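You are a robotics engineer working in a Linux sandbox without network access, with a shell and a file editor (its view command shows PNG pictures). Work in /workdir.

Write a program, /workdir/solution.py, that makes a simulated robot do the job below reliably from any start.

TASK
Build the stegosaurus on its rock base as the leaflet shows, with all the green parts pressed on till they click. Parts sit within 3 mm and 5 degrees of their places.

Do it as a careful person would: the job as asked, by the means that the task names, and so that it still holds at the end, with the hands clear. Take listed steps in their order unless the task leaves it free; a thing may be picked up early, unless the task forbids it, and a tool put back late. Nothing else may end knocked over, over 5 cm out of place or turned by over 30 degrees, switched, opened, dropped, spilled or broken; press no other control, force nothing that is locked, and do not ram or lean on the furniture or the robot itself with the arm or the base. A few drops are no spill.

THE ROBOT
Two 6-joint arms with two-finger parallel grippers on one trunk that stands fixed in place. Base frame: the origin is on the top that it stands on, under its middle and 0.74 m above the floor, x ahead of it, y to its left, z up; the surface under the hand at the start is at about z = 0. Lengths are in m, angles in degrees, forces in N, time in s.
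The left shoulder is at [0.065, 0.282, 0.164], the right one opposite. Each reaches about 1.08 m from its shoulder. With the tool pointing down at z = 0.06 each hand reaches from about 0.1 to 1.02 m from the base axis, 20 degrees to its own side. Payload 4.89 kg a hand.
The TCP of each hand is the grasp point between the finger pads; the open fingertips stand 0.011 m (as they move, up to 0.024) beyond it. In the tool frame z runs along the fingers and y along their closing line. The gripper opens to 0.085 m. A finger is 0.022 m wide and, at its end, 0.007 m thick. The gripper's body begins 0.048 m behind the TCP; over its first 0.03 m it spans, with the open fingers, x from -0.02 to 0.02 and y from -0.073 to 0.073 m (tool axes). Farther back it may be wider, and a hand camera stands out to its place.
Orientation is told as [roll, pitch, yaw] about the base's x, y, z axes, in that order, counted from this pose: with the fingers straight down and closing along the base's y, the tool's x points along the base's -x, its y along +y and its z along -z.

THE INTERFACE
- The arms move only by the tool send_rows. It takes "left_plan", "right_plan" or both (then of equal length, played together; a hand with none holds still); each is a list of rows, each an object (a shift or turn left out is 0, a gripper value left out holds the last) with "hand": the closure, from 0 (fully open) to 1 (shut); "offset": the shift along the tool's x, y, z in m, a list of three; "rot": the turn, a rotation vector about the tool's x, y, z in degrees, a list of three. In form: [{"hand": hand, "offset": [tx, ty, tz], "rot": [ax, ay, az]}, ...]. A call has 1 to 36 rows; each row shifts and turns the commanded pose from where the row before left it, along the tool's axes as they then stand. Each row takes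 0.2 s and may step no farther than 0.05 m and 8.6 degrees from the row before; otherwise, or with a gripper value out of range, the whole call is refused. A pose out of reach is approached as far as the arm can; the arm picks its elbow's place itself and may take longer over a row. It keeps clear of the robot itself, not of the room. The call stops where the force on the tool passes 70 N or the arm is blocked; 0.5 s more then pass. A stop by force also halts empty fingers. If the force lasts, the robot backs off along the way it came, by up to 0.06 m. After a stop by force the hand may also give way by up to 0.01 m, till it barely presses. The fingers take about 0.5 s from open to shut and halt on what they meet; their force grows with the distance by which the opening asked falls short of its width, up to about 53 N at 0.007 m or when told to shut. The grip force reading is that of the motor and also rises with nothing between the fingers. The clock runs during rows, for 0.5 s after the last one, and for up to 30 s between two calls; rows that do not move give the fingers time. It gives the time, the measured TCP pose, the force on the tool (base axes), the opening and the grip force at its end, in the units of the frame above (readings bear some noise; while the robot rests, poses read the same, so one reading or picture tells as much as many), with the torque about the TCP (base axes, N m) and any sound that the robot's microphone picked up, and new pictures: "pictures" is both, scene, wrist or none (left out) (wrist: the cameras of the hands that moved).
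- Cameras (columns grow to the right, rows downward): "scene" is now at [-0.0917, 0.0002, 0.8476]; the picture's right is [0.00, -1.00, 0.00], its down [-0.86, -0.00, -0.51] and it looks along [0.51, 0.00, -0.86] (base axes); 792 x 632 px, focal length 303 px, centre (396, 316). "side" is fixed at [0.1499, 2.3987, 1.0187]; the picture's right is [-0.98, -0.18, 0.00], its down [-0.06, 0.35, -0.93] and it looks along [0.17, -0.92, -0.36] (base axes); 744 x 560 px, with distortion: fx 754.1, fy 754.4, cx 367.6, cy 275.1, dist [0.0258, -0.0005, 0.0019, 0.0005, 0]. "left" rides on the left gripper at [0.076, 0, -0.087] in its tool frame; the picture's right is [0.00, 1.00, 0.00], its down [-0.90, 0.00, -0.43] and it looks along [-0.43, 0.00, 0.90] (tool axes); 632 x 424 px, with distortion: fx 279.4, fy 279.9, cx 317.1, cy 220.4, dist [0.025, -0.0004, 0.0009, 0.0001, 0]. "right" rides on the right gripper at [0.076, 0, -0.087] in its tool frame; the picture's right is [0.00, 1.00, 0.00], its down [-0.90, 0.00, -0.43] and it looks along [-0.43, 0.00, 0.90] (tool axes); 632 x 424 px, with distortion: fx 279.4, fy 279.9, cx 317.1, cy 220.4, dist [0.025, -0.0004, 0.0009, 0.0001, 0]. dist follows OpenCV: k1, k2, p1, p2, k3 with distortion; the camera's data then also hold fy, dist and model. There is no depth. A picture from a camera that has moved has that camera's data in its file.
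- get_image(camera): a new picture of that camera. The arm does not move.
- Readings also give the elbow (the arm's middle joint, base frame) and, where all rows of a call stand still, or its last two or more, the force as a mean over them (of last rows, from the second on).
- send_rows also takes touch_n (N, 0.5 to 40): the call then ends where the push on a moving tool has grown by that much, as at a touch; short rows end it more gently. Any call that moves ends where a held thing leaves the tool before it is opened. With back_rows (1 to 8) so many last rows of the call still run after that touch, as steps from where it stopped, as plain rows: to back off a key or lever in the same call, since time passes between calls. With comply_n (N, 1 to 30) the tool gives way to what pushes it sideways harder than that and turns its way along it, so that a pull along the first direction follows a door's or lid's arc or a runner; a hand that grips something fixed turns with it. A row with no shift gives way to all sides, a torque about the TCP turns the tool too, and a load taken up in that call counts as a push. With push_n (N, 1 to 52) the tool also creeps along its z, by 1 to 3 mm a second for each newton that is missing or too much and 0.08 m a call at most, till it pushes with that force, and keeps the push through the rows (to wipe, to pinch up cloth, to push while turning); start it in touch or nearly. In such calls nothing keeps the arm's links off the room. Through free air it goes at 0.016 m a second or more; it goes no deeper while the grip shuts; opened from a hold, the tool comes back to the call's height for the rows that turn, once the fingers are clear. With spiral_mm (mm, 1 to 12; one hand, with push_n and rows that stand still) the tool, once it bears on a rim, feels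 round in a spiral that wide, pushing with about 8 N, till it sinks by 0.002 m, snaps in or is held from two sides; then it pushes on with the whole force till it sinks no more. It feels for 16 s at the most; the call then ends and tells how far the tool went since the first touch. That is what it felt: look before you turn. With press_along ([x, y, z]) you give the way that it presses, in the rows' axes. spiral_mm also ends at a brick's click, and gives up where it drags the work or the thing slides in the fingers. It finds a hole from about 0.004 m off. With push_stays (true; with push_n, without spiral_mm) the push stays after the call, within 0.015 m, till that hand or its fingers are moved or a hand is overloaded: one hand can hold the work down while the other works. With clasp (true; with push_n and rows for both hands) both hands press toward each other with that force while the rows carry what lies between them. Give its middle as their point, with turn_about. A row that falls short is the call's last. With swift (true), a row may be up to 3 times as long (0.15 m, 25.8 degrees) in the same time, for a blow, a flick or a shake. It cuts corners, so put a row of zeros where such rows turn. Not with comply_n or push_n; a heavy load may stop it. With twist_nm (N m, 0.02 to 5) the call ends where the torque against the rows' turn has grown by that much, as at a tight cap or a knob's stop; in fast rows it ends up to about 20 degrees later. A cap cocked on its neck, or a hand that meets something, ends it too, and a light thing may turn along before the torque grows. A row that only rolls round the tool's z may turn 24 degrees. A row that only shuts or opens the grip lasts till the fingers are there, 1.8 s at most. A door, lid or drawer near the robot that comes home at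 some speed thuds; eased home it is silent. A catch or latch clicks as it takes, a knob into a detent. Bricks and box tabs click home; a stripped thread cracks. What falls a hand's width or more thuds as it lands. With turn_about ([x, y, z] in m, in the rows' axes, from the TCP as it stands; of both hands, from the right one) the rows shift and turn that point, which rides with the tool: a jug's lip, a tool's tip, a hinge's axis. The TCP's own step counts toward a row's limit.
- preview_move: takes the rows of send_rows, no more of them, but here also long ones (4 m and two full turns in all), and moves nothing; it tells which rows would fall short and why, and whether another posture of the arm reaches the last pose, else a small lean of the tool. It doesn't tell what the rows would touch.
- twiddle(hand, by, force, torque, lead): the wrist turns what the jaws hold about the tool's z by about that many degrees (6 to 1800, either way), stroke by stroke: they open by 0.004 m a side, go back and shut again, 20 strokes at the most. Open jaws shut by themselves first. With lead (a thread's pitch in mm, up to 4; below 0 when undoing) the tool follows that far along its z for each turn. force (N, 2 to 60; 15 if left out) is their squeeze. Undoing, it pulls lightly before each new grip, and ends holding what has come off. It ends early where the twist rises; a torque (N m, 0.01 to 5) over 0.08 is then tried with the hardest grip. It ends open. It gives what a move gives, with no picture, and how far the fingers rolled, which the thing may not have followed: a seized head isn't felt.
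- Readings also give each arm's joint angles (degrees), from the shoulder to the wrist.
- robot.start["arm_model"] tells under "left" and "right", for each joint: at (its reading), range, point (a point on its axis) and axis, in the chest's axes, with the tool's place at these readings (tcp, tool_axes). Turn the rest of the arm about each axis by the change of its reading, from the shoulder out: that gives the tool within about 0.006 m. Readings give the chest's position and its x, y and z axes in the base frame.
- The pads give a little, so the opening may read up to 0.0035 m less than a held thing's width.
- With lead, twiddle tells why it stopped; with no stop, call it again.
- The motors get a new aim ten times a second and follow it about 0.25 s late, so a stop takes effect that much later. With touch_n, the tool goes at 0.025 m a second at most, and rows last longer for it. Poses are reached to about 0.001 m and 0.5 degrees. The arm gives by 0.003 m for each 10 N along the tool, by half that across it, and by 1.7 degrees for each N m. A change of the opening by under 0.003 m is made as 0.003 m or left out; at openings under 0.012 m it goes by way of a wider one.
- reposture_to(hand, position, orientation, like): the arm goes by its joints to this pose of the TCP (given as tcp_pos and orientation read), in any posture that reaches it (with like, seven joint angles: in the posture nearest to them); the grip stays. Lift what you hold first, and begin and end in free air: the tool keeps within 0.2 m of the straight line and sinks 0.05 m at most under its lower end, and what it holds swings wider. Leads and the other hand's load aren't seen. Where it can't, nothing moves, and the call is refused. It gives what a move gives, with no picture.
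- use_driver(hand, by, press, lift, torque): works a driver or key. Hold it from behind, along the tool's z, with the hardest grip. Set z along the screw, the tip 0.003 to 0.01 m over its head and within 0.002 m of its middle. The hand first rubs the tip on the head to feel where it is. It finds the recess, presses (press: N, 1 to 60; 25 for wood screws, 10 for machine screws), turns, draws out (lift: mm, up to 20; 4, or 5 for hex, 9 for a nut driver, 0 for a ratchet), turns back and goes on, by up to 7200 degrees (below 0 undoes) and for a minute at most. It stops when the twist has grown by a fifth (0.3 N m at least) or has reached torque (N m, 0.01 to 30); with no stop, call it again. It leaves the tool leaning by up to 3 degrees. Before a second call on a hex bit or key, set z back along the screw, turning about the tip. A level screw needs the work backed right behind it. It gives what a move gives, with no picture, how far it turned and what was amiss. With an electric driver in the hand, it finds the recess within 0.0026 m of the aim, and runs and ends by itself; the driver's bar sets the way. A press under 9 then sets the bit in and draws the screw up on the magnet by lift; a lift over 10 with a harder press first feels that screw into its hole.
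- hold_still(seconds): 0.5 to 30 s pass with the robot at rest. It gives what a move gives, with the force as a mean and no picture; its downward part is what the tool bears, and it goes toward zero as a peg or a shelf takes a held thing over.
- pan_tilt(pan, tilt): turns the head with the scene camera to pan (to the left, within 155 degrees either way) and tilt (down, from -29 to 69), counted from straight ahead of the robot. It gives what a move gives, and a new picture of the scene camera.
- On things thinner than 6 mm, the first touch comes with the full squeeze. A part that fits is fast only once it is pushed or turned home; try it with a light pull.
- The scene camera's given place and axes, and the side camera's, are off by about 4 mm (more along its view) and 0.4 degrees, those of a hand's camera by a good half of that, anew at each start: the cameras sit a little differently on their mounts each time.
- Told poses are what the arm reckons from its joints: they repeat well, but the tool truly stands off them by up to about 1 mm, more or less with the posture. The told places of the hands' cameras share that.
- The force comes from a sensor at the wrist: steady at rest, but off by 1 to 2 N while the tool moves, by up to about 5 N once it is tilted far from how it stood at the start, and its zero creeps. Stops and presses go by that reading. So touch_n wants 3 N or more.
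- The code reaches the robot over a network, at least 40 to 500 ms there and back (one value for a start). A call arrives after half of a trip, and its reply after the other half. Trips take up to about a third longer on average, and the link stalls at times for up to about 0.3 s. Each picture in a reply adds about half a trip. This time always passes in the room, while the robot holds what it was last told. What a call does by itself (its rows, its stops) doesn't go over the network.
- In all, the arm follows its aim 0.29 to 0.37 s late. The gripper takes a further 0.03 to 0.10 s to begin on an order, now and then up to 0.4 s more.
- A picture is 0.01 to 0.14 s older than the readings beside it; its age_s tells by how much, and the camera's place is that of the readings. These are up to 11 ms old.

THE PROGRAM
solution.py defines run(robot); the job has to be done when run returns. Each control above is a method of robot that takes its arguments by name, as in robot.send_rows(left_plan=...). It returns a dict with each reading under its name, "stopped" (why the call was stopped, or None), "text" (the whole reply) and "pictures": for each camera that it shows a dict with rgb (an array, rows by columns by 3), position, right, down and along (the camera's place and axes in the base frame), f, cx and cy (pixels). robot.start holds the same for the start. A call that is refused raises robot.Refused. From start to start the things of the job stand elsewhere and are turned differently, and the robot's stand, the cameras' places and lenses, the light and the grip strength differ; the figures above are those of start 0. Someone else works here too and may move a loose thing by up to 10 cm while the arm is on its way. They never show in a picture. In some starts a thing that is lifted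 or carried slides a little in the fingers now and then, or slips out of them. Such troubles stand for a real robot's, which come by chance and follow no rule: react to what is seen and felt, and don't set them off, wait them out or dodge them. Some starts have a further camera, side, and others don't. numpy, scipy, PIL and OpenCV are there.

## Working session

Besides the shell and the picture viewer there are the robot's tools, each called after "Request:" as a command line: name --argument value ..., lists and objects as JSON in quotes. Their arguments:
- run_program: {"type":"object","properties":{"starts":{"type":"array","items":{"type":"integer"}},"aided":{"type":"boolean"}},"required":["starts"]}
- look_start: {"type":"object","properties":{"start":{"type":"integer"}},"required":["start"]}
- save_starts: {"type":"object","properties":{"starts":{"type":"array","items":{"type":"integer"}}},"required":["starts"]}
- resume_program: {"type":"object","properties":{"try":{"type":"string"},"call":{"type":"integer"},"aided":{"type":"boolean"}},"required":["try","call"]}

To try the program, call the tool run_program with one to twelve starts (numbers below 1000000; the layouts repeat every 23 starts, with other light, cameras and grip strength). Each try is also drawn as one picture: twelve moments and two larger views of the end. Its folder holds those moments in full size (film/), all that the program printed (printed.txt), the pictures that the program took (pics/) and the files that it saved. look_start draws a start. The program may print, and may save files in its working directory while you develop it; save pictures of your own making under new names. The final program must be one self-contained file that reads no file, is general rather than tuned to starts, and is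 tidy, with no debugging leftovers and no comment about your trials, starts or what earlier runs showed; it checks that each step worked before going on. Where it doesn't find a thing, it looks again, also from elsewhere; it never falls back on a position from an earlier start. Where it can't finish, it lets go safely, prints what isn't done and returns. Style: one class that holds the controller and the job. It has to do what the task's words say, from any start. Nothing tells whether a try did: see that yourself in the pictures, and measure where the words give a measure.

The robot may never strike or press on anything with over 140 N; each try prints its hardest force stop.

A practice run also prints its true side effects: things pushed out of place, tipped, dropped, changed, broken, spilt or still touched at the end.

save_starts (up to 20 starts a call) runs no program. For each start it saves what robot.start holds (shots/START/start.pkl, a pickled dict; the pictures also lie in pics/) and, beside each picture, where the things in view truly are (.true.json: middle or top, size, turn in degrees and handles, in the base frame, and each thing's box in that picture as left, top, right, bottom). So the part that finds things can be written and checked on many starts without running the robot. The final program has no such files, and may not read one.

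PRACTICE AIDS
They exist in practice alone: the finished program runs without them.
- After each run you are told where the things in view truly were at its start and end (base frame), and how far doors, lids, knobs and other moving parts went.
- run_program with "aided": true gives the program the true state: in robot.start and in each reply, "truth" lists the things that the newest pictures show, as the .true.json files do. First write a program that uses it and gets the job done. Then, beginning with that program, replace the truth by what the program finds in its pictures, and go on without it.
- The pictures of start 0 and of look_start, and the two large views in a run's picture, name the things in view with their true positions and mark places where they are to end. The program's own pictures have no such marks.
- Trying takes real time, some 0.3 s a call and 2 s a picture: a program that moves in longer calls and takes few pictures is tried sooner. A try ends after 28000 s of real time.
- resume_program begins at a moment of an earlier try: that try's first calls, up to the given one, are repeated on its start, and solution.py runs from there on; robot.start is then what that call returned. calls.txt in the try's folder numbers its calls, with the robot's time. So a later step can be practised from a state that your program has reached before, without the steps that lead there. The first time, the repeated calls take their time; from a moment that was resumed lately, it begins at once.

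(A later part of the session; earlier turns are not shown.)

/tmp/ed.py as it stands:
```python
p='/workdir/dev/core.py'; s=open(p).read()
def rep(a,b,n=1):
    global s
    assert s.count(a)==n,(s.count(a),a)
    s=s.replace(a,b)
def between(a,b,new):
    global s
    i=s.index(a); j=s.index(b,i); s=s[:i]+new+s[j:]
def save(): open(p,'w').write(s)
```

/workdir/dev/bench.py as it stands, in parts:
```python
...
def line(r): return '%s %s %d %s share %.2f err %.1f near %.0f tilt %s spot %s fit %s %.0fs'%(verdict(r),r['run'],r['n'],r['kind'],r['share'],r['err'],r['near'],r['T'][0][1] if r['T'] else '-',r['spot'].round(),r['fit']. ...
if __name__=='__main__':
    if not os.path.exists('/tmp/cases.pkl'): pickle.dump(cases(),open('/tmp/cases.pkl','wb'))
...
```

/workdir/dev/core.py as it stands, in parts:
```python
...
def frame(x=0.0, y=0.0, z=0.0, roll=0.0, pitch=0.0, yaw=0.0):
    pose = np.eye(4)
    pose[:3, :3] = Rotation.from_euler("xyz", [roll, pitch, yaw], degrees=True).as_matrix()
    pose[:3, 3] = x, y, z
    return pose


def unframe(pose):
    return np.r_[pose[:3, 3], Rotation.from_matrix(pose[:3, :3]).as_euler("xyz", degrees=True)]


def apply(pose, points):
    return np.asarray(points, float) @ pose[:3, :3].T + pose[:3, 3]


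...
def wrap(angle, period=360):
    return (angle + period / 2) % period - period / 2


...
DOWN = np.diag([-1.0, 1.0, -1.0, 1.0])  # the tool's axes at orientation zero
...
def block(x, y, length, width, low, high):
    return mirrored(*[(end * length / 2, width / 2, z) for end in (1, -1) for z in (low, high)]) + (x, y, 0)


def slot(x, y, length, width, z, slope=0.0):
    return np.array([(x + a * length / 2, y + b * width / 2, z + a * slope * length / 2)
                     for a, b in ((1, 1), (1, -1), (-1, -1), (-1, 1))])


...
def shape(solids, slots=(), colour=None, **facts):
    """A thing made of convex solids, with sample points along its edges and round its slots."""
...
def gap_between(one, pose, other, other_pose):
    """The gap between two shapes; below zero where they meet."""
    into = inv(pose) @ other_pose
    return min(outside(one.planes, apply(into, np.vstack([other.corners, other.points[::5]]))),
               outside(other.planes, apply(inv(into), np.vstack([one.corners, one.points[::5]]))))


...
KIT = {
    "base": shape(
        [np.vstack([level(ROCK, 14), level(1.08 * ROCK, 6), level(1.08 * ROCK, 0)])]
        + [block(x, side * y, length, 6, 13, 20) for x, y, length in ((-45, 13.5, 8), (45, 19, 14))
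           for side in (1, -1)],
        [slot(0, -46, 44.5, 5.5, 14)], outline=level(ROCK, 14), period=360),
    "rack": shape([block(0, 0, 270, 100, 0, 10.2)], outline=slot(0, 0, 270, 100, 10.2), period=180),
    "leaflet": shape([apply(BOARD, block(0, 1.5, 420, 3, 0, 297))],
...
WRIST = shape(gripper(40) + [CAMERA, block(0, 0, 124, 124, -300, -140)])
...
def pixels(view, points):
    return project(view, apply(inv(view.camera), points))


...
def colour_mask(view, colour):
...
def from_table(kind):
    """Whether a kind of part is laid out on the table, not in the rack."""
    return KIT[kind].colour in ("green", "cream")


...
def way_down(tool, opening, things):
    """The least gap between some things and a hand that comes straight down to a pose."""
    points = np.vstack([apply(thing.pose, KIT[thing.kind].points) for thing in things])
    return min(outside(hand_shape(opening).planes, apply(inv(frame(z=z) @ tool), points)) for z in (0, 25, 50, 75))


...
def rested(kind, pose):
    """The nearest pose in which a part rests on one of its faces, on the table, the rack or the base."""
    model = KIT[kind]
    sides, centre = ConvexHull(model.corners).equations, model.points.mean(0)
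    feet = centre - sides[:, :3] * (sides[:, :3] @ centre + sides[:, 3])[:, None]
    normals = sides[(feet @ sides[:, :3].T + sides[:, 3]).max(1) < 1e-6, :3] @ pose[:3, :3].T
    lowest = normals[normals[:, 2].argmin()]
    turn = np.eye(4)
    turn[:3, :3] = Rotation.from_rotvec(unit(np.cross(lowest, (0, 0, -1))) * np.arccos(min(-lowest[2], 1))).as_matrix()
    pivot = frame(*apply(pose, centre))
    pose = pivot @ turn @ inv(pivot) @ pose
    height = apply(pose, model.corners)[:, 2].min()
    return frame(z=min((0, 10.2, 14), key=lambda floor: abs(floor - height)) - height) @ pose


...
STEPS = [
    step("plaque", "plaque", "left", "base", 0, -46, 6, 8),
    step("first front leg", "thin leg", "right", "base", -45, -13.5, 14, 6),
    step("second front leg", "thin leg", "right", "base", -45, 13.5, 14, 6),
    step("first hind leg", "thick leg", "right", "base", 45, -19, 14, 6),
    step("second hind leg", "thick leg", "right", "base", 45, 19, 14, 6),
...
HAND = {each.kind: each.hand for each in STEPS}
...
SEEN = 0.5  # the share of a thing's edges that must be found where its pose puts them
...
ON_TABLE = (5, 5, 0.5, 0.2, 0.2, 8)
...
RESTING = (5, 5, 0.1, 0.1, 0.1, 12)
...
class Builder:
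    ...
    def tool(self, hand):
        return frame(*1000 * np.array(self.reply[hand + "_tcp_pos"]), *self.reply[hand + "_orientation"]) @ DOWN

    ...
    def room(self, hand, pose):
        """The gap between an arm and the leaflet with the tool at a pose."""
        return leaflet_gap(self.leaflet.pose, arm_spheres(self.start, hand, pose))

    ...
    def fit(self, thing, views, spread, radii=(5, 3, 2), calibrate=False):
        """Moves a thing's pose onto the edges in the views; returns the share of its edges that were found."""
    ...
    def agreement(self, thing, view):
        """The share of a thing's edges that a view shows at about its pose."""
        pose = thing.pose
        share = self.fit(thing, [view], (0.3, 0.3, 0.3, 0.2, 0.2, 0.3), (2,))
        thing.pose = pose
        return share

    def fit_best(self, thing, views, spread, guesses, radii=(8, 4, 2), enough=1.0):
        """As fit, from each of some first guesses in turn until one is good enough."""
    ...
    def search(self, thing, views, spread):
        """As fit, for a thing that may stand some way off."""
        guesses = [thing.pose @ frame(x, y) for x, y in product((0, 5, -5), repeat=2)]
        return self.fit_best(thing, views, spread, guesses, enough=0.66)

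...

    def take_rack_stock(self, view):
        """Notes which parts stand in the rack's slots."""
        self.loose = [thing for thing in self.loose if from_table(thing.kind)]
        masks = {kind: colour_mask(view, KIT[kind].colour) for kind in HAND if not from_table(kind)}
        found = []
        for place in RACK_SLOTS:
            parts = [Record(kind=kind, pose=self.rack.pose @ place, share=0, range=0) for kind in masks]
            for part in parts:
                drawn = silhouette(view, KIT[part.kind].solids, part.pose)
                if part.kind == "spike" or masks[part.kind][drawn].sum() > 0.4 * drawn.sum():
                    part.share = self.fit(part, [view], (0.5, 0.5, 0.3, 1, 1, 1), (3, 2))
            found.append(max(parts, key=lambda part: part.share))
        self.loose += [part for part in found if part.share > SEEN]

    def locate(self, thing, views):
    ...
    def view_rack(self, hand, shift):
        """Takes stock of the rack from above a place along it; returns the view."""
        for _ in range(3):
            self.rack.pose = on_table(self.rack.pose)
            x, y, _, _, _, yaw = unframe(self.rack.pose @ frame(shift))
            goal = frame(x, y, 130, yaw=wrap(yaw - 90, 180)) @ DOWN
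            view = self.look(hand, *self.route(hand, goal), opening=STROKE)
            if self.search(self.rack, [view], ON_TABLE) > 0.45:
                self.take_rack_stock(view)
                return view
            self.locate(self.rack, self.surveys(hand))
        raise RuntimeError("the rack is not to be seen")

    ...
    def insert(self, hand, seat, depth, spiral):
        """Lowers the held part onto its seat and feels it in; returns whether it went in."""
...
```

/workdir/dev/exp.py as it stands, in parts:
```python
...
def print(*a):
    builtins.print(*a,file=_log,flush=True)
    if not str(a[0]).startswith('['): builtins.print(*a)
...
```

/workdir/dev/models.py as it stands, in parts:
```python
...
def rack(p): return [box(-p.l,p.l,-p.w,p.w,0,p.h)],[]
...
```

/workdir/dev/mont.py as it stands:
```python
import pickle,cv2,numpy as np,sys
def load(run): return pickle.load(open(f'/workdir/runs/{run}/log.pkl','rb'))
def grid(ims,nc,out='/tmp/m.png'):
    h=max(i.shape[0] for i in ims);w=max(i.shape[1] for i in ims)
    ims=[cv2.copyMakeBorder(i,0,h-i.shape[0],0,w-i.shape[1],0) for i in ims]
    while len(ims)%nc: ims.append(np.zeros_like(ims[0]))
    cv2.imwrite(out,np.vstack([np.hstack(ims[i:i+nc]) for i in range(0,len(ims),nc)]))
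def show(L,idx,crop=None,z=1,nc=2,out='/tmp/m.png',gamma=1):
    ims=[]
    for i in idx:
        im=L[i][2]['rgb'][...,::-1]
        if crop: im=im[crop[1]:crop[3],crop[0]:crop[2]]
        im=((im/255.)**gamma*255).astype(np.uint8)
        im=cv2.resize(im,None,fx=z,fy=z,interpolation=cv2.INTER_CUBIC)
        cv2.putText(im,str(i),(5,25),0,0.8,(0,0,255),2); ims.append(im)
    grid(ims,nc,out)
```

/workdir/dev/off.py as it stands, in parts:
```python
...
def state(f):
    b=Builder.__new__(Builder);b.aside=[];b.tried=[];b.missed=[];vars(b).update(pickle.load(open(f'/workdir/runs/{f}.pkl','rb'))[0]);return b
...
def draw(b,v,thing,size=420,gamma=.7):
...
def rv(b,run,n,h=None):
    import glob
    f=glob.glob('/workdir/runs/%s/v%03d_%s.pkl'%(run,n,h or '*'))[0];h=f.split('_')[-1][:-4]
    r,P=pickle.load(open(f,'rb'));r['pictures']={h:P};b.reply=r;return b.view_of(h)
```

```bash
cd /workdir; cat dev/off.py; ls runs/038_start56/v0[0-3]*.pkl; grep -n "rack" runs/038_start56/log.txt | cut -c1-150 | head -40; grep -n "SLIDE" runs/039_start76/log.txt; sed -n '/===== neck/,/attempt 1/p' runs/039_start76/log.txt | cut -c1-220
```

```text
# offline helpers
import sys,json,pickle,time; sys.path.insert(0,'/workdir/dev'); sys.path.insert(0,'/workdir')
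from core import *
from mont import grid
np.set_printoptions(suppress=True,precision=2,linewidth=170)
def pic(run,n):
    j=json.load(open(f'/workdir/runs/{run}/pics/{n}.json'));j['rgb']=cv2.imread(f'/workdir/runs/{run}/pics/{n}.png')[...,::-1];return j
def state(f):
    b=Builder.__new__(Builder);b.aside=[];b.tried=[];b.missed=[];vars(b).update(pickle.load(open(f'/workdir/runs/{f}.pkl','rb'))[0]);return b
def view(b,h,P,opening=85):
    u=unframe(camera_pose(P)@inv(b.mount[h])@DOWN);b.reply={'pictures':{h:P},h+'_opening':opening/1000,h+'_tcp_pos':u[:3]/1000,h+'_orientation':u[3:]};return b.view_of(h)
def draw(b,v,thing,size=420,gamma=.7):
    pose=v.tool@thing.pose if thing is b.held[v.hand] else thing.pose;m=KIT[thing.kind]
    ix=visible_edges(v,thing.kind,pose,b.blockers(v,thing,pose))[0];al=pixels(v,apply(pose,m.corners));al=np.clip(al,0,[632,424])
    c=(al.min(0)+al.max(0))/2;z=min(7,size/(np.ptp(al,axis=0).max()+16));A=np.array([[z,0,size/2-z*c[0]],[0,z,size/2-z*c[1]]])
    im=cv2.warpAffine(((np.clip(v.image[...,::-1],0,255)/255.)**gamma*255).astype(np.uint8),A,(size,size),flags=cv2.INTER_CUBIC)
    if len(ix):
        at=pixels(v,apply(pose,m.points[ix]));along=unit(pixels(v,apply(pose,m.points[ix]+.1*m.along[ix]))-at);q,n,w=find_edges(v,at,along,2);r=((at-q)*n).sum(1)
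        for p,r,w in zip(at,r,w): cv2.circle(im,tuple(((A@[*p,1])*16).astype(int)),16,(255,0,0) if w<.15 else (255,255,255) if abs(r)<.6 else (0,0,255),-1,cv2.LINE_AA,4)
    return im
def rv(b,run,n,h=None):
    import glob
    f=glob.glob('/workdir/runs/%s/v%03d_%s.pkl'%(run,n,h or '*'))[0];h=f.split('_')[-1][:-4]
    r,P=pickle.load(open(f,'rb'));r['pictures']={h:P};b.reply=r;return b.view_of(h)
runs/038_start56/v001_scene.pkl
runs/038_start56/v003_left.pkl
runs/038_start56/v005_right.pkl
runs/038_start56/v007_right.pkl
runs/038_start56/v011_right.pkl
runs/038_start56/v012_right.pkl
runs/038_start56/v013_right.pkl
runs/038_start56/v014_right.pkl
runs/038_start56/v015_right.pkl
runs/038_start56/v019_left.pkl
runs/038_start56/v020_left.pkl
runs/038_start56/v021_left.pkl
runs/038_start56/v022_left.pkl
runs/038_start56/v023_left.pkl
runs/038_start56/v025_left.pkl
runs/038_start56/v027_left.pkl
runs/038_start56/v029_left.pkl
runs/038_start56/v038_left.pkl
1:[5 6]   best rack  0.58 [490.28 317.06  -0.52  -0.11  -0.06  79.8 ] d [ 2.08  0.09 -0.52 -0.11 -0.06 -0.2 ]
29:[25 61]   best rack  0.55 [494.32 310.83   1.15   0.08  -0.17  79.88] d [-5.42 -5.09  1.15  0.08 -0.17  0.09]
30:[27 63]   best rack  0.58 [494.96 310.95   1.16   0.09   0.07  80.01] d [ 0.23 -0.61  1.16  0.09  0.07  0.13]
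31:[29 65]   best rack  0.52 [495.18 311.26   0.72  -0.06  -0.03  79.95] d [ 0.35 -0.16  0.72 -0.06 -0.03 -0.05]
32:plaque, attempt 1: no plaque is to be seen in the rack
35:[42 86]   best rack  0.40 [495.1  311.3    0.92   0.04   0.2   80.04] d [0.02 0.09 0.92 0.04 0.2  0.09]
38:[49 106]   best rack  0.40 [491.16 312.27   1.13  -0.01   0.36  79.89] d [ 0.29  4.13  1.13 -0.01  0.36 -0.06]
41:[56 130]   best rack  0.42 [499.14 310.54   0.82   0.09   0.34  80.14] d [-0.02 -4.03  0.82  0.09  0.34  0.19]
44:[63 155]   best rack  0.36 [497.54 310.72   1.29   0.01   0.    79.96] d [-0.12 -2.42  1.29  0.01  0.    0.01]
57:[89 200]   best rack  0.48 [501.2  310.48  -0.21  -0.03  -0.22  80.08] d [ 0.28 -6.07 -0.21 -0.03 -0.22  0.12]
222:[339 706]   best rack  0.74 [509.14 308.19   1.17   0.05  -0.01  80.11] d [-0.89 -8.22  1.17  0.05 -0.01  0.04]
234:[358 744]   best rack  0.68 [509.57 307.99   1.36   0.26  -0.15  80.29] d [-0.12 -0.45  1.36  0.26 -0.15  0.18]
248:[378 787]   best rack  0.75 [509.49 308.13   1.31   0.09  -0.09  80.18] d [ 0.12  0.1   1.31  0.09 -0.09 -0.11]
260:[397 826]   best rack  0.70 [510.11 308.06   1.3    0.15  -0.05  80.21] d [ 0.04 -0.62  1.3   0.15 -0.05  0.03]
272:[416 866]   best rack  0.77 [510.07 307.95   1.43   0.06  -0.26  80.16] d [-0.11  0.02  1.43  0.06 -0.26 -0.05]
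286:[436 911]   best rack  0.72 [510.02 308.09   1.28   0.12  -0.2   80.07] d [ 0.13  0.07  1.28  0.12 -0.2  -0.09]
300:[456 954]   best rack  0.72 [510.28 307.9    1.34   0.09  -0.13  80.15] d [-0.14 -0.29  1.34  0.09 -0.13  0.08]
312:[475 992]   best rack  0.81 [509.27 308.05   1.63   0.13  -0.05  80.21] d [-0.02  1.03  1.63  0.13 -0.05  0.07]
324:[494 1028]   best rack  0.66 [509.76 306.65   3.49  -0.01   0.02  80.27] d [-1.3  -0.73  3.49 -0.01  0.02  0.06]
6:[7 13] SLIDE [272.  -88.    0.    0.    0.   94.5] [264.15  11.69   0.     0.     0.    94.5 ]
147:[212 384] SLIDE [263.    6.    0.    0.    0.   94.5] [264.57 -13.94   0.     0.     0.    94.5 ]
194:[314 559] SLIDE [263.  -29.    0.    0.    0.   94.5] [292.12 -16.68   0.     0.     0.    94.5 ]
195:[332 588] SLIDE [291. -33.   0.   0.   0.  94.] [320.23 -20.93   0.     0.     0.    94.  ]
335:[580 1042] SLIDE [318.  -24.    0.    0.    0.   93.5] [272.  -88.    0.    0.    0.   94.5]
[191 348] ===== neck
[195 355]   best back  0.82 [580.99 -90.85  72.9   -0.02  -0.06  72.03] d [-0.21  0.29 -1.1  -0.02 -0.06 -0.41]
[197 359]    push left 8 [ 595.1  -46.1  127.4    0.1  -15.2 -107.7] F [-2.7, 0.8, 9.0] open 0.0
[198 361]    push left 25 [ 595.3  -46.   127.3    0.1  -15.1 -108.1] F [-6.7, 3.0, 25.6] open 0.0
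[200 365]   stock tail [309. 194.  93.] 0.93 r422; thick leg [ 421. -431.   61.] 0.54 r462; spike [515. 411. -67.] 0.85 r0; spike [460. 387. -67.] 0.87 r0; pink plate [535. 364. -66.] 0.88 r0; orange plate [479. 340. -67
[201 365]   grasp (0, 49) gap 5.1
[202 368]   fit neck  0.87 [ 315.27 -205.45    1.3     0.18    0.35   92.15] d [-0.12 -0.02  0.23  0.11  0.25 -0.09] 
[202 368]   fit neck agree 0.87 [ 315.28 -205.41    1.24    0.21    0.46   92.1 ] d [ 0.04 -0.02 -0.06  0.03  0.12 -0.04] 
[204 370]   TEXT right stopped in row 4 (right hand): the force on the tool changed by as much as was asked; the commanded pose now lies on the row's line, as far along as the tool got
[205 372]   closed right w 35 open 49.1 off [  0.09  -0.28 -34.11  -0.2    0.    -0.15]
neck, attempt 1: the fingers did not get hold of the neck
```

```bash
cd /workdir; cat > /tmp/t19.py <<'E'
import sys; sys.path.insert(0,'/workdir/dev')
from off import *
b=state('038_start56/plaque')
ims=[]
for n in (3,25):
    v=rv(b,'038_start56',n)
    for pose in (b.rack.pose,frame(509.75,308.5,0,yaw=80)):
        r=Record(kind='rack',pose=pose); old=b.rack; b.rack=r
        print(n,unframe(pose),b.agreement(r,v)); ims.append(draw(b,v,r,size=600)); b.rack=old
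cv2.imwrite('/tmp/m.png',np.vstack([np.hstack(ims[:2]),np.hstack(ims[2:])]))
E
python3 /tmp/t19.py
```

```text
3 [490.28 317.06   0.     0.     0.    79.8 ] 0.16909059534505033
3 [509.75 308.5    0.     0.     0.    80.  ] 0.66260685410187
25 [490.28 317.06   0.     0.     0.    79.8 ] 0.1426161070277568
25 [509.75 308.5    0.     0.     0.    80.  ] 0.6246646872042908
```

View /tmp/m.png

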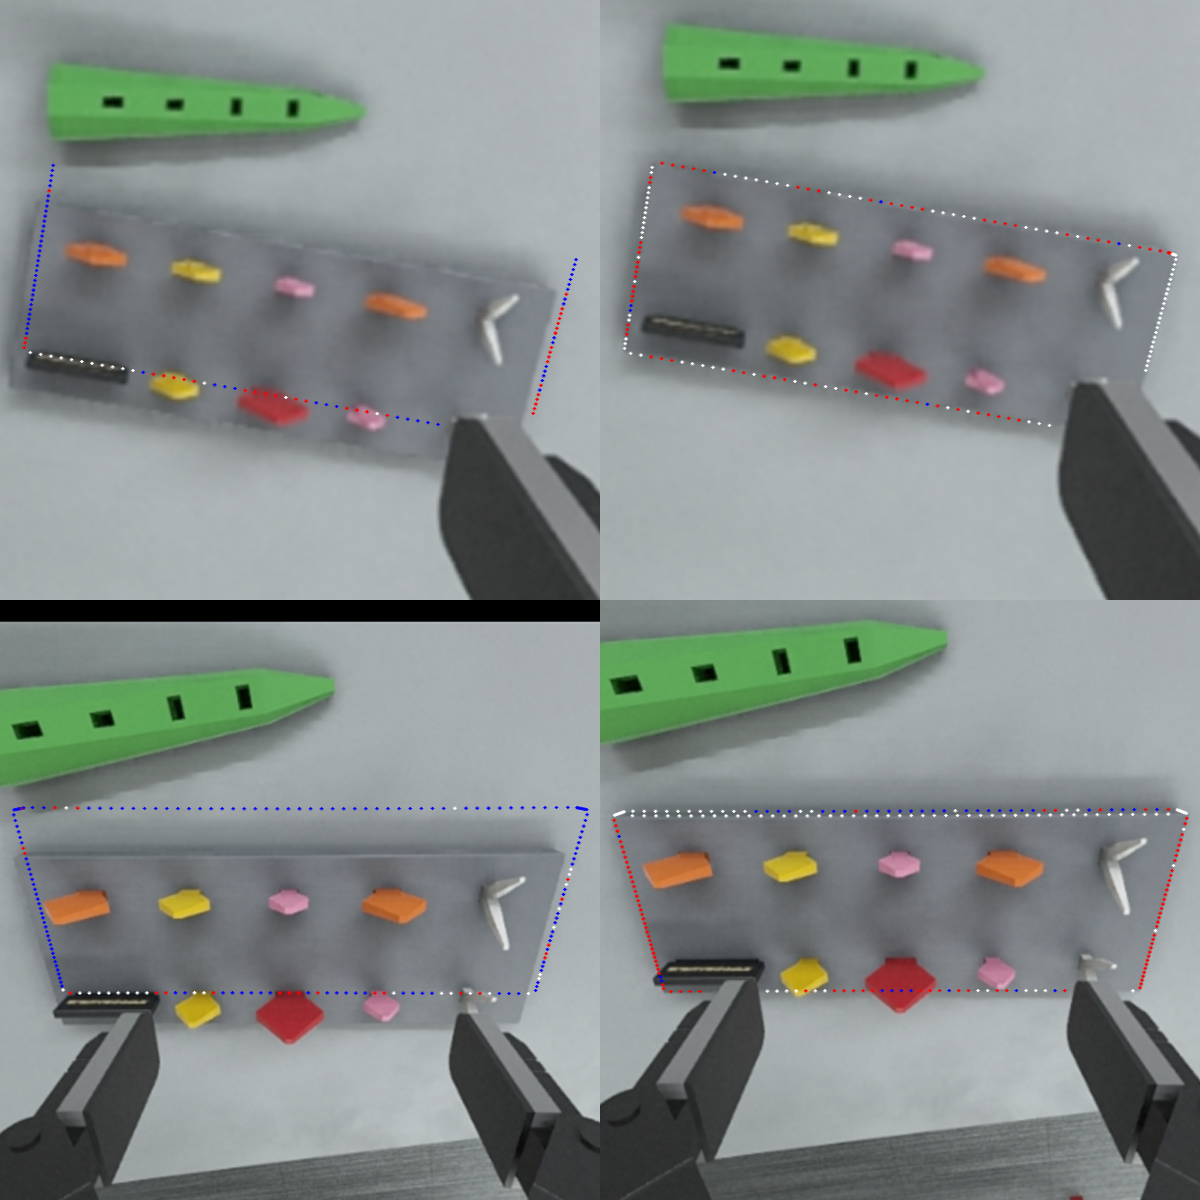

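```bash
cd /workdir; ls shots/3 shots/3/pics; python3 - <<'E'
import json,glob
j=json.load(open(glob.glob('/workdir/shots/3/**/*scene*.true.json',recursive=True)[0]))
print(type(j)); 
for t in (j if isinstance(j,list) else j.get('things',j)): print(t)
E
```

```text
shots/3:
pics
start.pkl

shots/3/pics:
000_left.json
000_left.png
000_left.true.json
000_right.json
000_right.png
000_right.true.json
000_scene.json
000_scene.png
000_scene.true.json
000_side.json
000_side.png
000_side.true.json
<class 'dict'>
{'name': 'rock base', 'centre': [0.531, -0.068, 0.011], 'size': [0.222, 0.12, 0.021], 'yaw': 97.0, 'tilt': 0, 'foot_top_z': [0.0, 0.021], 'box': [350, 277, 427, 320]}
{'name': 'model belly', 'centre': [0.527, -0.331, 0.016], 'size': [0.172, 0.058, 0.031], 'yaw': 91.0, 'tilt': 0, 'foot_top_z': [0.0, 0.031], 'box': [448, 278, 508, 300]}
{'name': 'red back plate', 'centre': [0.557, 0.2, 0.03], 'size': [0.036, 0.005, 0.049], 'yaw': 77.0, 'tilt': 0, 'foot_top_z': [0.005, 0.054], 'box': [286, 290, 299, 300]}
{'name': 'orange back plate', 'centre': [0.476, 0.117, 0.026], 'size': [0.03, 0.005, 0.042], 'yaw': 77.0, 'tilt': 0, 'foot_top_z': [0.005, 0.047], 'box': [318, 312, 329, 321]}
{'name': 'orange back plate', 'centre': [0.51, 0.263, 0.026], 'size': [0.03, 0.005, 0.042], 'yaw': 77.0, 'tilt': 0, 'foot_top_z': [0.005, 0.047], 'box': [264, 308, 275, 316]}
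{'name': 'yellow back plate', 'centre': [0.546, 0.152, 0.023], 'size': [0.024, 0.005, 0.035], 'yaw': 77.0, 'tilt': 0, 'foot_top_z': [0.005, 0.04], 'box': [306, 294, 315, 302]}
{'name': 'pink back plate', 'centre': [0.499, 0.214, 0.02], 'size': [0.019, 0.005, 0.03], 'yaw': 77.0, 'tilt': 0, 'foot_top_z': [0.005, 0.035]}
{'name': 'yellow back plate', 'centre': [0.487, 0.165, 0.023], 'size': [0.024, 0.005, 0.035], 'yaw': 77.0, 'tilt': 0, 'foot_top_z': [0.005, 0.04], 'box': [301, 312, 310, 319]}
{'name': 'pink back plate', 'centre': [0.569, 0.249, 0.02], 'size': [0.019, 0.005, 0.03], 'yaw': 77.0, 'tilt': 0, 'foot_top_z': [0.005, 0.035]}
{'name': 'tail spike', 'centre': [0.522, 0.311, 0.024], 'size': [0.005, 0.034, 0.037], 'yaw': 77.0, 'tilt': 0, 'foot_top_z': [0.005, 0.042], 'box': [248, 303, 255, 315]}
{'name': 'tail spike', 'centre': [0.58, 0.298, 0.024], 'size': [0.005, 0.034, 0.037], 'yaw': 77.0, 'tilt': 0, 'foot_top_z': [0.005, 0.042], 'box': [256, 286, 262, 298]}
{'name': 'title plaque', 'centre': [0.534, 0.103, 0.018], 'size': [0.052, 0.005, 0.025], 'yaw': 77.0, 'tilt': 0, 'foot_top_z': [0.005, 0.03], 'box': [319, 297, 338, 303]}
{'name': 'thin leg', 'centre': [0.656, -0.209, 0.022], 'size': [0.022, 0.017, 0.043], 'yaw': 75.0, 'tilt': 0, 'foot_top_z': [0.0, 0.043], 'box': [425, 252, 433, 264]}
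{'name': 'thin leg', 'centre': [0.641, -0.274, 0.022], 'size': [0.022, 0.017, 0.043], 'yaw': 68.0, 'tilt': 0, 'foot_top_z': [0.0, 0.043], 'box': [446, 253, 454, 266]}
{'name': 'thick leg', 'centre': [0.591, -0.299, 0.022], 'size': [0.034, 0.02, 0.043], 'yaw': 95.0, 'tilt': 0, 'foot_top_z': [0.0, 0.043], 'box': [456, 264, 468, 278]}
{'name': 'thick leg', 'centre': [0.53, -0.469, 0.022], 'size': [0.034, 0.02, 0.043], 'yaw': 91.0, 'tilt': 0, 'foot_top_z': [0.0, 0.043], 'box': [517, 274, 530, 287]}
```

```bash
cd /workdir; cat > dev/rackbench.py <<'E'
# offline: rack fits in the logged runs against the truth of the layout
import sys; sys.path.insert(0,'/workdir/dev')
from off import *
import glob,re,os
def truth(n):
    T=[]
    for f in glob.glob('/workdir/shots/%d/pics/*.true.json'%(n%23)):
        j=json.load(open(f)); j=j if isinstance(j,list) else j.get('things',j)
        P=[t for t in j if re.search('plate|spike|plaque',t['name'])]
        if len(P)>len(T): T=P
    c=np.array([t['centre'][:2] for t in T])*1000
    if len(T)<10: return None
    u=np.linalg.svd(c-c.mean(0))[2][0]
    return frame(*c.mean(0),yaw=wrap(np.degrees(np.arctan2(u[1],u[0]))-90,180)+90)
def cases(pattern='03[89]_*'):
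    for d in sorted(glob.glob('/workdir/runs/'+pattern)):
        run=os.path.basename(d); T=truth(int(run.split('start')[1])); st=None
        if T is None: continue
        for line in open(d+'/log.txt'):
            m=re.match(r'\[(\d+) \d+\] ===== (.*)',line)
            if m: st=m[2].strip().replace(' ','_')
            m=re.match(r'\[(\d+) \d+\]   best rack  ([\d.]+) \[(.*?)\] d \[(.*?)\]',line)
            if m and st and os.path.exists(d+'/v%03d_left.pkl'%int(m[1])):
                p=frame(*map(float,m[3].split())); yield run,st,int(m[1]),float(m[2]),p,p@inv(frame(*map(float,m[4].split()))),T
if __name__=='__main__':
    from collections import defaultdict
    R=defaultdict(list)
    for run,st,n,share,p,p0,T in cases():
        e=unframe(inv(T)@p); R[run].append('%.0f,%.0f,%.0f(%.2f)'%(e[0],e[1],e[2],share))
    for r in R: print(r,' '.join(R[r][:13]))
E
python3 dev/rackbench.py
```

```text
038_start46 2,-1,-3(0.62) -1,-0,1(0.65) -0,-1,1(0.62) -0,1,1(0.70) -0,-1,1(0.65) -0,-1,1(0.65) -0,0,1(0.64) -0,-1,1(0.67) -0,-1,1(0.67) -0,-0,1(0.68)
038_start47 -0,0,1(0.79) -0,1,1(0.89) -0,1,1(0.74) -0,1,1(0.75) -0,1,1(0.86) -0,1,1(0.85) -0,1,1(0.82) -0,1,1(0.78) -0,1,1(0.73) -1,1,1(0.82) -0,0,1(0.87)
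038_start48 -0,-1,1(0.70) 2,1,-0(0.92) 3,-1,-1(0.66) 1,1,1(0.91) -0,1,1(0.85) -0,0,1(0.85) 0,1,1(0.90) -0,1,2(0.83) -0,0,1(0.80) -0,0,1(0.81) 0,1,1(0.86) 0,1,1(0.87) -0,0,1(0.84)
038_start49 -2,1,1(0.69) -1,1,0(0.85) -0,-0,0(0.85) -0,1,0(0.81) -1,1,-0(0.75) -0,1,-0(0.94) 1,3,1(0.66) -1,1,1(0.93) -1,1,1(0.67) -1,1,1(0.83) -3,2,-1(0.63) -0,1,0(0.79) -1,1,0(0.79)
038_start50 1,1,1(0.77) 1,1,1(0.75) 1,2,1(0.70) 1,1,2(0.83) 1,2,2(0.74) 1,2,1(0.77) 1,2,2(0.80) 1,2,2(0.79) 1,2,1(0.82) 1,3,2(0.79)
038_start51 -20,-1,-2(0.42) -0,2,3(0.84) -0,1,2(0.69) 0,1,2(0.75) -0,1,2(0.69) 0,0,2(0.70) 0,0,2(0.67) -0,1,2(0.69) -0,1,2(0.75) -0,1,2(0.77) 0,1,2(0.71) -0,1,2(0.71)
038_start52 1,-1,2(0.66) 1,-2,0(0.69) 0,-1,2(0.84) 2,-2,-1(0.67) 3,-2,-2(0.70) 1,-1,2(0.74) 1,-0,2(0.85) 1,-0,2(0.83) 1,-0,2(0.75) 1,-0,2(0.79) 1,-0,2(0.80) 0,-0,2(0.83)
038_start53 1,-0,1(0.76) 0,-1,2(0.80) 0,-1,1(0.68) 0,-2,2(0.66) 0,-3,2(0.66) 1,-1,1(0.66) 0,-2,1(0.65) 0,-3,2(0.69) 0,-3,2(0.66) 1,-3,1(0.68)
038_start54 -8,-2,-3(0.47) 0,1,1(0.88) 0,1,1(0.91) 0,1,0(0.88) -0,1,1(0.88) 0,1,0(0.87) -0,1,1(0.87) 0,1,1(0.91) 0,1,1(0.89) 0,-2,1(0.63)
038_start55 -0,0,1(0.83) 1,0,1(0.86) -0,0,1(0.74) 0,-1,-1(0.69) 1,-0,1(0.71) -0,-0,0(0.89) -0,0,1(0.78) -0,0,1(0.86) 0,0,1(0.85) -0,1,1(0.81) -0,0,1(0.85) 0,1,1(0.84) -0,0,1(0.88)
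038_start56 -0,16,1(0.55) 0,15,1(0.58) 0,15,1(0.52) 0,15,1(0.40) 1,19,1(0.40) 0,11,1(0.42) 0,12,1(0.36) 1,9,-0(0.48) -0,1,1(0.74) -0,0,1(0.68) -0,0,1(0.75) -0,-0,1(0.70) -0,-0,1(0.77)
038_start57 1,0,1(0.67) 1,-1,1(0.68) 1,-1,1(0.65) 1,-1,1(0.64) 1,-0,1(0.67) 1,-0,1(0.66) 1,-1,1(0.65) 1,-1,1(0.63) 1,-1,1(0.64) 1,-2,1(0.59)
039_start58 -0,1,1(0.73) 0,0,1(0.72) -0,0,1(0.69) -0,-0,1(0.69) -0,-0,1(0.69) -0,-0,1(0.67) -0,-0,1(0.66) 0,-0,1(0.68) -0,-1,1(0.66) -0,-1,1(0.75)
039_start59 -0,-0,1(0.66) 0,0,1(0.72) 2,-1,-2(0.65) 0,0,1(0.66) -0,1,1(0.71) -0,1,1(0.74) -0,1,1(0.74) -0,1,1(0.67) -0,1,1(0.73) 1,-0,-1(0.70) 2,-1,-2(0.70) -0,2,2(0.69)
039_start60 3,-2,-2(0.65) 1,-2,0(0.67) -3,-0,2(0.59) 0,2,2(0.62) -0,2,2(0.53) 1,1,2(0.71) 3,-2,-1(0.72) 3,-2,-1(0.72) 3,-2,-1(0.71) 1,-1,2(0.71) 3,-2,-1(0.68) 3,-2,-1(0.71) 1,1,2(0.68)
039_start61 0,0,1(0.82) 1,1,1(0.89) 0,0,1(0.77) 0,0,1(0.81) 0,0,1(0.78) -0,0,1(0.82) 0,0,1(0.76) 0,0,1(0.83) -0,0,1(0.78) 0,0,1(0.82) -0,0,1(0.81)
039_start62 -0,-0,1(0.67) 0,-0,1(0.66) -0,0,1(0.74) 0,1,1(0.80) -0,0,1(0.81) -0,0,1(0.80) -0,1,1(0.84) -0,1,1(0.80) 0,1,1(0.77) 0,1,1(0.81)
039_start63 3,-2,-2(0.67) 1,-1,-0(0.75) 0,0,1(0.67) 2,3,0(0.56) 1,-1,1(0.68) 1,0,2(0.70) 1,0,1(0.73) 3,-1,-2(0.67) 1,-0,1(0.67) 3,-1,-1(0.64) 1,0,2(0.74) 1,1,2(0.75)
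039_start64 0,-0,2(0.72) 0,-0,2(0.68) -0,-0,2(0.69) 0,0,2(0.76) -0,-0,2(0.75) -0,-0,2(0.74) 0,-0,2(0.73) -0,0,2(0.73) 0,1,2(0.82) 0,0,2(0.82)
039_start65 -0,-2,2(0.68) -0,-2,2(0.68) -0,-1,2(0.68) -0,-2,2(0.61) -0,1,2(0.64) -0,1,2(0.85) -1,1,2(0.83) -0,1,2(0.83) -0,1,2(0.84) -0,1,2(0.85)
039_start66 -1,-2,2(0.66) -1,-1,2(0.63) -1,4,2(0.62) -2,4,2(0.57) -0,4,2(0.60) -1,-0,2(0.69) -1,0,2(0.71) -1,0,2(0.78) -1,0,2(0.71) -1,1,2(0.80) -1,1,2(0.71) -1,0,2(0.83) -1,0,2(0.77)
039_start67 0,-1,1(0.72) 0,-1,1(0.75) 0,-1,1(0.70) 0,-1,2(0.74) 0,-1,1(0.64) -0,-1,2(0.65) 0,-1,2(0.65) 0,-1,2(0.64) 0,-1,2(0.64) 1,-1,2(0.61)
039_start68 0,-2,2(0.67) 0,-0,2(0.63) 0,-1,1(0.68) 0,-1,2(0.62) -0,1,2(0.66) -0,1,2(0.81) 0,1,2(0.76) 0,1,2(0.82) 0,1,2(0.80) 0,1,2(0.78)
039_start76 0,-2,1(0.66) 0,-2,1(0.67) 0,-2,1(0.67) 0,-2,1(0.66) -1,-2,1(0.65) 0,-2,1(0.67) -0,0,1(0.81) -0,0,1(0.76) -0,0,1(0.86) -0,0,1(0.85) 0,0,1(0.90)
```

```bash
cd /workdir; cat > /tmp/t20.py <<'E'
import sys; sys.path.insert(0,'/workdir/dev')
from rackbench import *
C=list(cases())[::7]
V=[]
for run,st,n,share,p,p0,T in C:
    b=state(run+'/'+st); v=rv(b,run,n); V.append((b,v,T))
print(len(V))
for L,W,H in [(270,100,10.2),(270,100,11),(270,100,11.5),(270,100,12),(270,100,12.5),(270,100,13),(271,100,11),(272,100,10.2),(272,102,10.2),(271,101,11),(270,99,12),(269,100,12.5),(270,101,11.5)]:
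    KIT['rack']=shape([block(0,0,L,W,0,H)],outline=slot(0,0,L,W,H),period=180)
    S=[];Z=[];E=[]
    for b,v,T in V:
        b.rack.pose=T
        S.append(b.fit(b.rack,[v],(2,2,.02,.02,.02,2),(3,2))); E.append(unframe(inv(T)@b.rack.pose)[:2])
        b.fit(b.rack,[v],ON_TABLE,(2,)); Z.append(b.rack.pose[2,3])
    print(L,W,H,'share %.3f min %.2f'%(np.mean(S),min(S)),'z %.2f'%np.median(Z),'xy',np.mean(E,0),np.std(E,0))
E
python3 /tmp/t20.py
```

```text
40
270 100 10.2 share 0.556 min 0.38 z 0.52 xy [ 0.23 -0.1 ] [0.66 0.51]
270 100 11 share 0.623 min 0.38 z 0.53 xy [0.07 0.08] [0.51 0.44]
270 100 11.5 share 0.683 min 0.44 z 0.16 xy [0.02 0.13] [0.58 0.42]
270 100 12 share 0.665 min 0.43 z -0.29 xy [-0.07  0.16] [0.61 0.42]
270 100 12.5 share 0.572 min 0.31 z -0.67 xy [-0.13  0.16] [0.6  0.42]
270 100 13 share 0.504 min 0.32 z -0.91 xy [-0.17  0.13] [0.69 0.42]
271 100 11 share 0.694 min 0.43 z -0.02 xy [-0.02  0.08] [0.6  0.48]
272 100 10.2 share 0.680 min 0.41 z 0.11 xy [ 0.   -0.14] [0.61 0.54]
272 102 10.2 share 0.623 min 0.38 z -0.12 xy [ 0.   -0.07] [0.62 0.51]
271 101 11 share 0.676 min 0.47 z -0.15 xy [-0.01  0.05] [0.6  0.51]
270 99 12 share 0.653 min 0.45 z -0.18 xy [-0.06  0.09] [0.62 0.43]
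269 100 12.5 share 0.653 min 0.36 z -0.09 xy [-0.03  0.19] [0.59 0.42]
270 101 11.5 share 0.636 min 0.52 z 0.06 xy [0.03 0.07] [0.58 0.5 ]
```

```bash
cd /workdir; cat > /tmp/t21.py <<'E'
import sys; sys.path.insert(0,'/workdir/dev')
from rackbench import *
import core
C=[c for c in cases()]
V=[]
for run,st,n,share,p,p0,T in C:
    b=state(run+'/'+st); v=rv(b,run,n)
    if abs(v.tool[2,3]-130)<3 and abs(v.tool[:2,3]-T[:2,3]).max()<70 and (len(V)%1==0): V.append((b,v,T,p0,run,n))
V=V[int(sys.argv[1])::2][::2]
print(len(V))
def s_old(b,v): return b.search(b.rack,[v],ON_TABLE)
def mk(spread,enough,wide):
    def f(b,v):
        offs=list(product((0,5,-5),repeat=2))+(list(product((0,12,-12),(12,-12,20,-20))) if wide else [])
        return b.fit_best(b.rack,[v],spread,[b.rack.pose@frame(x,y) for x,y in offs],enough=enough)
    return f
for dims,name,f in [((270,100,10.2),'old',s_old),((271,100,11),'old',s_old),((271,100,11),'rest .8',mk(RESTING,.8,1)),((271,100,11),'table .8',mk(ON_TABLE,.8,1)),((271.5,100,10.5),'rest .8',mk(RESTING,.8,1)),((270,100,11.5),'rest .8',mk(RESTING,.8,1))]:
    L,W,H=dims; KIT['rack']=shape([block(0,0,L,W,0,H)],outline=slot(0,0,L,W,H),period=180)
    E=[];S=[];t=time.time()
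    for b,v,T,p0,run,n in V:
        b.rack.pose=p0; S.append(f(b,v)); E.append(norm((b.rack.pose-T)[:2,3]))
    E=np.array(E); print(dims,name,'share %.2f min %.2f'%(np.mean(S),min(S)),'err med %.2f >2: %d >3: %d max %.1f'%(np.median(E),(E>2).sum(),(E>3).sum(),E.max()),'%.2f s each'%((time.time()-t)/len(V)),flush=True)
E
python3 /tmp/t21.py 0 > /tmp/a0.txt & python3 /tmp/t21.py 1 > /tmp/a1.txt; wait; cat /tmp/a0.txt /tmp/a1.txt
```

```text
61
(270, 100, 10.2) old share 0.74 min 0.52 err med 0.84 >2: 12 >3: 6 max 14.9 0.05 s each
(271, 100, 11) old share 0.73 min 0.53 err med 0.66 >2: 6 >3: 2 max 14.8 0.04 s each
(271, 100, 11) rest .8 share 0.72 min 0.57 err med 0.75 >2: 8 >3: 1 max 18.3 0.27 s each
(271, 100, 11) table .8 share 0.74 min 0.59 err med 0.66 >2: 7 >3: 3 max 18.4 0.25 s each
(271.5, 100, 10.5) rest .8 share 0.71 min 0.59 err med 0.74 >2: 6 >3: 0 max 2.8 0.31 s each
(270, 100, 11.5) rest .8 share 0.74 min 0.52 err med 0.78 >2: 4 >3: 1 max 18.6 0.24 s each
61
(270, 100, 10.2) old share 0.73 min 0.42 err med 0.78 >2: 10 >3: 6 max 20.0 0.05 s each
(271, 100, 11) old share 0.72 min 0.41 err med 0.73 >2: 9 >3: 4 max 19.1 0.05 s each
(271, 100, 11) rest .8 share 0.70 min 0.26 err med 0.76 >2: 8 >3: 2 max 26.0 0.29 s each
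(271, 100, 11) table .8 share 0.73 min 0.41 err med 0.77 >2: 8 >3: 4 max 19.1 0.28 s each
(271.5, 100, 10.5) rest .8 share 0.70 min 0.27 err med 0.77 >2: 6 >3: 2 max 24.8 0.31 s each
(270, 100, 11.5) rest .8 share 0.72 min 0.25 err med 0.84 >2: 10 >3: 3 max 26.0 0.25 s each
```

```bash
cd /workdir; cat > /tmp/e9.py <<'E'
exec(open('/tmp/ed.py').read())
rep('''    "rack": shape([block(0, 0, 270, 100, 0, 10.2)], outline=slot(0, 0, 270, 100, 10.2), period=180),''',
'''    "rack": shape([block(0, 0, 271.5, 100, 0, 10.5)], outline=slot(0, 0, 271.5, 100, 10.5), period=180),''')
rep("min((0, 10.2, 14)","min((0, 10.5, 14)")
rep('''    def take_rack_stock(self, view):
        """Notes which parts stand in the rack's slots."""
        self.loose = [thing for thing in self.loose if from_table(thing.kind)]
        masks = {kind: colour_mask(view, KIT[kind].colour) for kind in HAND if not from_table(kind)}
        found = []
''','''    def parts_in_slots(self, view, masks):
        found = []
''')
rep('''        self.loose += [part for part in found if part.share > SEEN]
''','''        return [part for part in found if part.share > SEEN]

    def take_rack_stock(self, view):
        """Notes where the rack stands and which parts are in its slots; returns whether the view shows it."""
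        before, fits = self.rack.pose, []
        for x, y in product((0, 5, -5, 12, -12), (0, 5, -5, 12, -12, 20, -20)):
            self.rack.pose = before @ frame(x, y)
            share = self.fit(self.rack, [view], ON_TABLE, (8, 4, 2))
            if share > 0.45 and all(norm((self.rack.pose - pose)[:3, 3]) > 1 for _, pose in fits):
                fits.append((share, self.rack.pose))
        self.loose = [thing for thing in self.loose if from_table(thing.kind)]
        masks = {kind: colour_mask(view, KIT[kind].colour) for kind in HAND if not from_table(kind)}
        best = Record(merit=0.0, pose=before, parts=[])
        for share, self.rack.pose in fits:  # its edges are faint, so the parts help to decide
            parts = self.parts_in_slots(view, masks)
            merit = share + sum(part.share - 0.3 for part in parts)
            if merit > best.merit:
                best = Record(merit=merit, pose=self.rack.pose, parts=parts)
        self.rack.pose = best.pose
        self.loose += best.parts
        return bool(fits)
''')
rep('''            if self.search(self.rack, [view], ON_TABLE) > 0.45:
                self.take_rack_stock(view)
                return view
''','''            if self.take_rack_stock(view):
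                return view
''')
save()
E
python3 /tmp/e9.py; cat > /tmp/t22.py <<'E'
import sys; sys.path.insert(0,'/workdir/dev')
from rackbench import *
from collections import Counter
C=[c for c in cases()][int(sys.argv[1])::2]
E=[];t=time.time();miss=0;tot=0
for run,st,n,share,p,p0,T in C:
    b=state(run+'/'+st); v=rv(b,run,n)
    if not(abs(v.tool[2,3]-130)<3 and abs(v.tool[:2,3]-T[:2,3]).max()<70): continue
    b.rack.pose=p0; ok=b.take_rack_stock(v); e=norm((b.rack.pose-T)[:2,3]); E.append(e)
    want=Counter(s.kind for s in STEPS if s.name not in b.built and not from_table(s.kind))-Counter(a.kind for a in b.aside)
    got=Counter(q.kind for q in b.loose if not from_table(q.kind))
    miss+=sum((want-got).values()); tot+=sum(want.values())
    if e>2 or got-want or not ok or sum((want-got).values())>1: print(run,st,n,ok,'err %.1f'%e,'extra',dict(got-want),'missing',dict(want-got),flush=True)
E=np.array(E); print(len(E),'err med %.2f >2: %d >3: %d max %.1f'%(np.median(E),(E>2).sum(),(E>3).sum(),E.max()),'missing',miss,'of',tot,'%.2f s each'%((time.time()-t)/len(E)))
E
python3 /tmp/t22.py 0 > /tmp/a0.txt & python3 /tmp/t22.py 1 > /tmp/a1.txt; wait; cat /tmp/a0.txt /tmp/a1.txt
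```

```text
038_start46 pink_neck_plate 337 True err 0.7 extra {} missing {'spike': 2}
038_start46 inner_spike 414 True err 0.5 extra {} missing {'spike': 2}
038_start49 plaque 45 True err 2.2 extra {} missing {}
038_start49 outer_spike 624 True err 4.9 extra {} missing {}
038_start50 yellow_neck_plate 364 True err 2.0 extra {} missing {}
038_start50 pink_tail_plate 403 True err 2.0 extra {} missing {}
038_start50 outer_spike 442 True err 2.1 extra {} missing {}
038_start53 hind_orange_plate 327 True err 2.2 extra {} missing {}
038_start53 pink_tail_plate 404 True err 2.6 extra {} missing {}
038_start53 outer_spike 442 True err 2.7 extra {} missing {}
038_start54 outer_spike 412 True err 23.7 extra {'plaque': 4} missing {'spike': 1}
039_start59 pink_neck_plate 342 True err 3.0 extra {} missing {}
039_start66 red_plate 324 True err 2.0 extra {} missing {'spike': 2}
119 err med 0.71 >2: 11 >3: 2 max 23.7 missing 11 of 632 1.19 s each
038_start50 yellow_tail_plate 384 True err 2.0 extra {} missing {}
038_start50 inner_spike 422 True err 2.1 extra {} missing {}
038_start51 plaque 25 True err 12.0 extra {} missing {'plaque': 1, 'orange plate': 1, 'red plate': 1, 'pink plate': 2, 'yellow plate': 2, 'spike': 2}
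038_start53 pink_neck_plate 346 True err 2.8 extra {} missing {}
038_start53 yellow_tail_plate 384 True err 2.1 extra {} missing {}
038_start53 inner_spike 423 True err 2.7 extra {} missing {}
039_start65 plaque 65 True err 2.0 extra {} missing {'orange plate': 1, 'spike': 1}
039_start76 pink_neck_plate 450 True err 2.0 extra {} missing {}
039_start76 yellow_tail_plate 488 True err 2.1 extra {} missing {}
125 err med 0.88 >2: 9 >3: 1 max 12.0 missing 17 of 701 1.18 s each
```

```bash
cd /workdir; cat > /tmp/e10.py <<'E'
exec(open('/tmp/ed.py').read())
rep("for x, y in product((0, 5, -5, 12, -12), (0, 5, -5, 12, -12, 20, -20)):","for x, y in product((0, 5, -5, 12, -12, 20, -20), repeat=2):")
rep('''        masks = {kind: colour_mask(view, KIT[kind].colour) for kind in HAND if not from_table(kind)}
        best''','''        masks = {each.kind: colour_mask(view, KIT[each.kind].colour)
                 for each in STEPS if not from_table(each.kind) and each.name not in self.built}
        best''')
save()
E
python3 /tmp/e10.py; python3 /tmp/t22.py 0 > /tmp/a0.txt & python3 /tmp/t22.py 1 > /tmp/a1.txt; wait; cat /tmp/a0.txt /tmp/a1.txt | grep -v "err 2.[0-9] extra {} missing {}"; grep -n "rack" runs/038_start51/log.txt | head -4 | cut -c1-160; grep -n "rack" runs/038_start54/log.txt | head -3 | cut -c1-160
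```

```text
038_start46 pink_neck_plate 337 True err 0.7 extra {} missing {'spike': 2}
038_start46 inner_spike 414 True err 0.5 extra {} missing {'spike': 2}
038_start49 outer_spike 624 True err 4.9 extra {} missing {}
039_start59 pink_neck_plate 342 True err 3.0 extra {} missing {}
039_start66 red_plate 324 True err 2.0 extra {} missing {'spike': 2}
119 err med 0.71 >2: 10 >3: 1 max 4.9 missing 10 of 632 1.28 s each
038_start51 plaque 25 True err 3.4 extra {} missing {'plaque': 1, 'orange plate': 1, 'pink plate': 1, 'yellow plate': 1, 'spike': 1}
039_start65 plaque 65 True err 2.0 extra {} missing {'orange plate': 1, 'spike': 1}
125 err med 0.88 >2: 9 >3: 1 max 3.4 missing 13 of 701 1.29 s each
1:[5 6]   best rack  0.40 [536.33 251.78   3.52   0.12  -0.42 -82.47] d [  -3.34   -0.99    3.52    0.12   -0.42 -178.47]
2:[5 6]   best rack  0.59 [539.94 252.22  -4.4   -0.03  -0.23 -81.96] d [-0.02  3.62 -7.93 -0.15  0.19  0.5 ]
30:[25 59]   best rack  0.42 [538.27 257.72  -1.56  -0.21   0.24 -81.53] d [-5.68 -0.88 -1.56 -0.21  0.24  0.44]
31:[27 61]   best rack  0.84 [532.56 276.61   3.24  -0.03   0.37 -81.44] d [  2.01   2.12   3.24  -0.03   0.37 178.56]
1:[5 8]   best rack  0.71 [514.97 283.74  -5.2   -0.08  -0.    67.79] d [-1.18 -0.44 -5.2  -0.08 -0.   -0.21]
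29:[25 66]   best rack  0.47 [516.43 288.95  -2.55   0.42  -0.07  67.91] d [ 5.38  0.61 -2.55  0.42 -0.07  0.12]
185:[258 572]   best rack  0.88 [517.32 297.55   0.6    0.02  -0.06  67.97] d [ 8.31  2.41  0.6   0.02 -0.06  0.07]
```

```bash
cd /workdir; cat > /tmp/t23.py <<'E'
import sys; sys.path.insert(0,'/workdir/dev')
from off import *
import glob
run='039_start76'; b=state(run+'/neck'); print(unframe(b.leaflet.pose))
print(sorted(f[-16:] for f in glob.glob('/workdir/runs/%s/v2[0-3]*'%run)))
ims=[]
def show(b,v):
    im=np.clip(v.image[...,::-1],0,255).astype(np.uint8).copy()
    o=apply(b.leaflet.pose,KIT['leaflet'].outline); 
    P=np.vstack([np.linspace(a,c,60) for a,c in zip(o,np.roll(o,1,0))]); P=P[apply(inv(v.camera),P)[:,2]>20]
    for p in pixels(v,P): cv2.circle(im,tuple(np.clip(p,-999,9999).astype(int)),1,(0,0,255),-1)
    return cv2.resize(im,(632,int(632*im.shape[0]/im.shape[1])))[:424] if im.shape[1]!=632 else im
for n in (200,202):
    v=rv(b,run,n); ims.append(show(b,v)); print(n,unframe(v.tool@DOWN))
g=v.tool.copy()
for z in (61,27): g[2,3]=z; print(z,'room',b.room('right',g),'hand',way_down(g,49,[b.leaflet]),'wrist',gap_between(WRIST,g,KIT['leaflet'],b.leaflet.pose))
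cv2.imwrite('/tmp/m.png',np.hstack(ims))
E
python3 /tmp/t23.py; sed -n 200,207p runs/039_start76/calls.txt | cut -c1-250
```

```text
[263.    6.    0.    0.    0.   94.5]
['6/v200_right.pkl', '6/v202_right.pkl', '6/v226_scene.pkl', '6/v230_right.pkl', '6/v239_right.pkl', '76/v228_left.pkl', '76/v234_left.pkl']
200 [ 315.4 -238.4  120.3   -0.     0.2   91.9]
202 [ 314.4 -214.6   61.4    0.2    0.    91.8]
61 room 41.94087078388017 hand 15.856227177037155 wrist 21.058910492796528
27 room 25.547948725295328 hand 3.923074010391403 wrist 6.508611003806134
200 365.0 s send_rows
201 366.1 s preview_move
202 367.8 s send_rows
203 368.7 s send_rows
204 370.5 s send_rows
205 371.6 s send_rows
206 374.3 s send_rows
207 375.4 s send_rows
```

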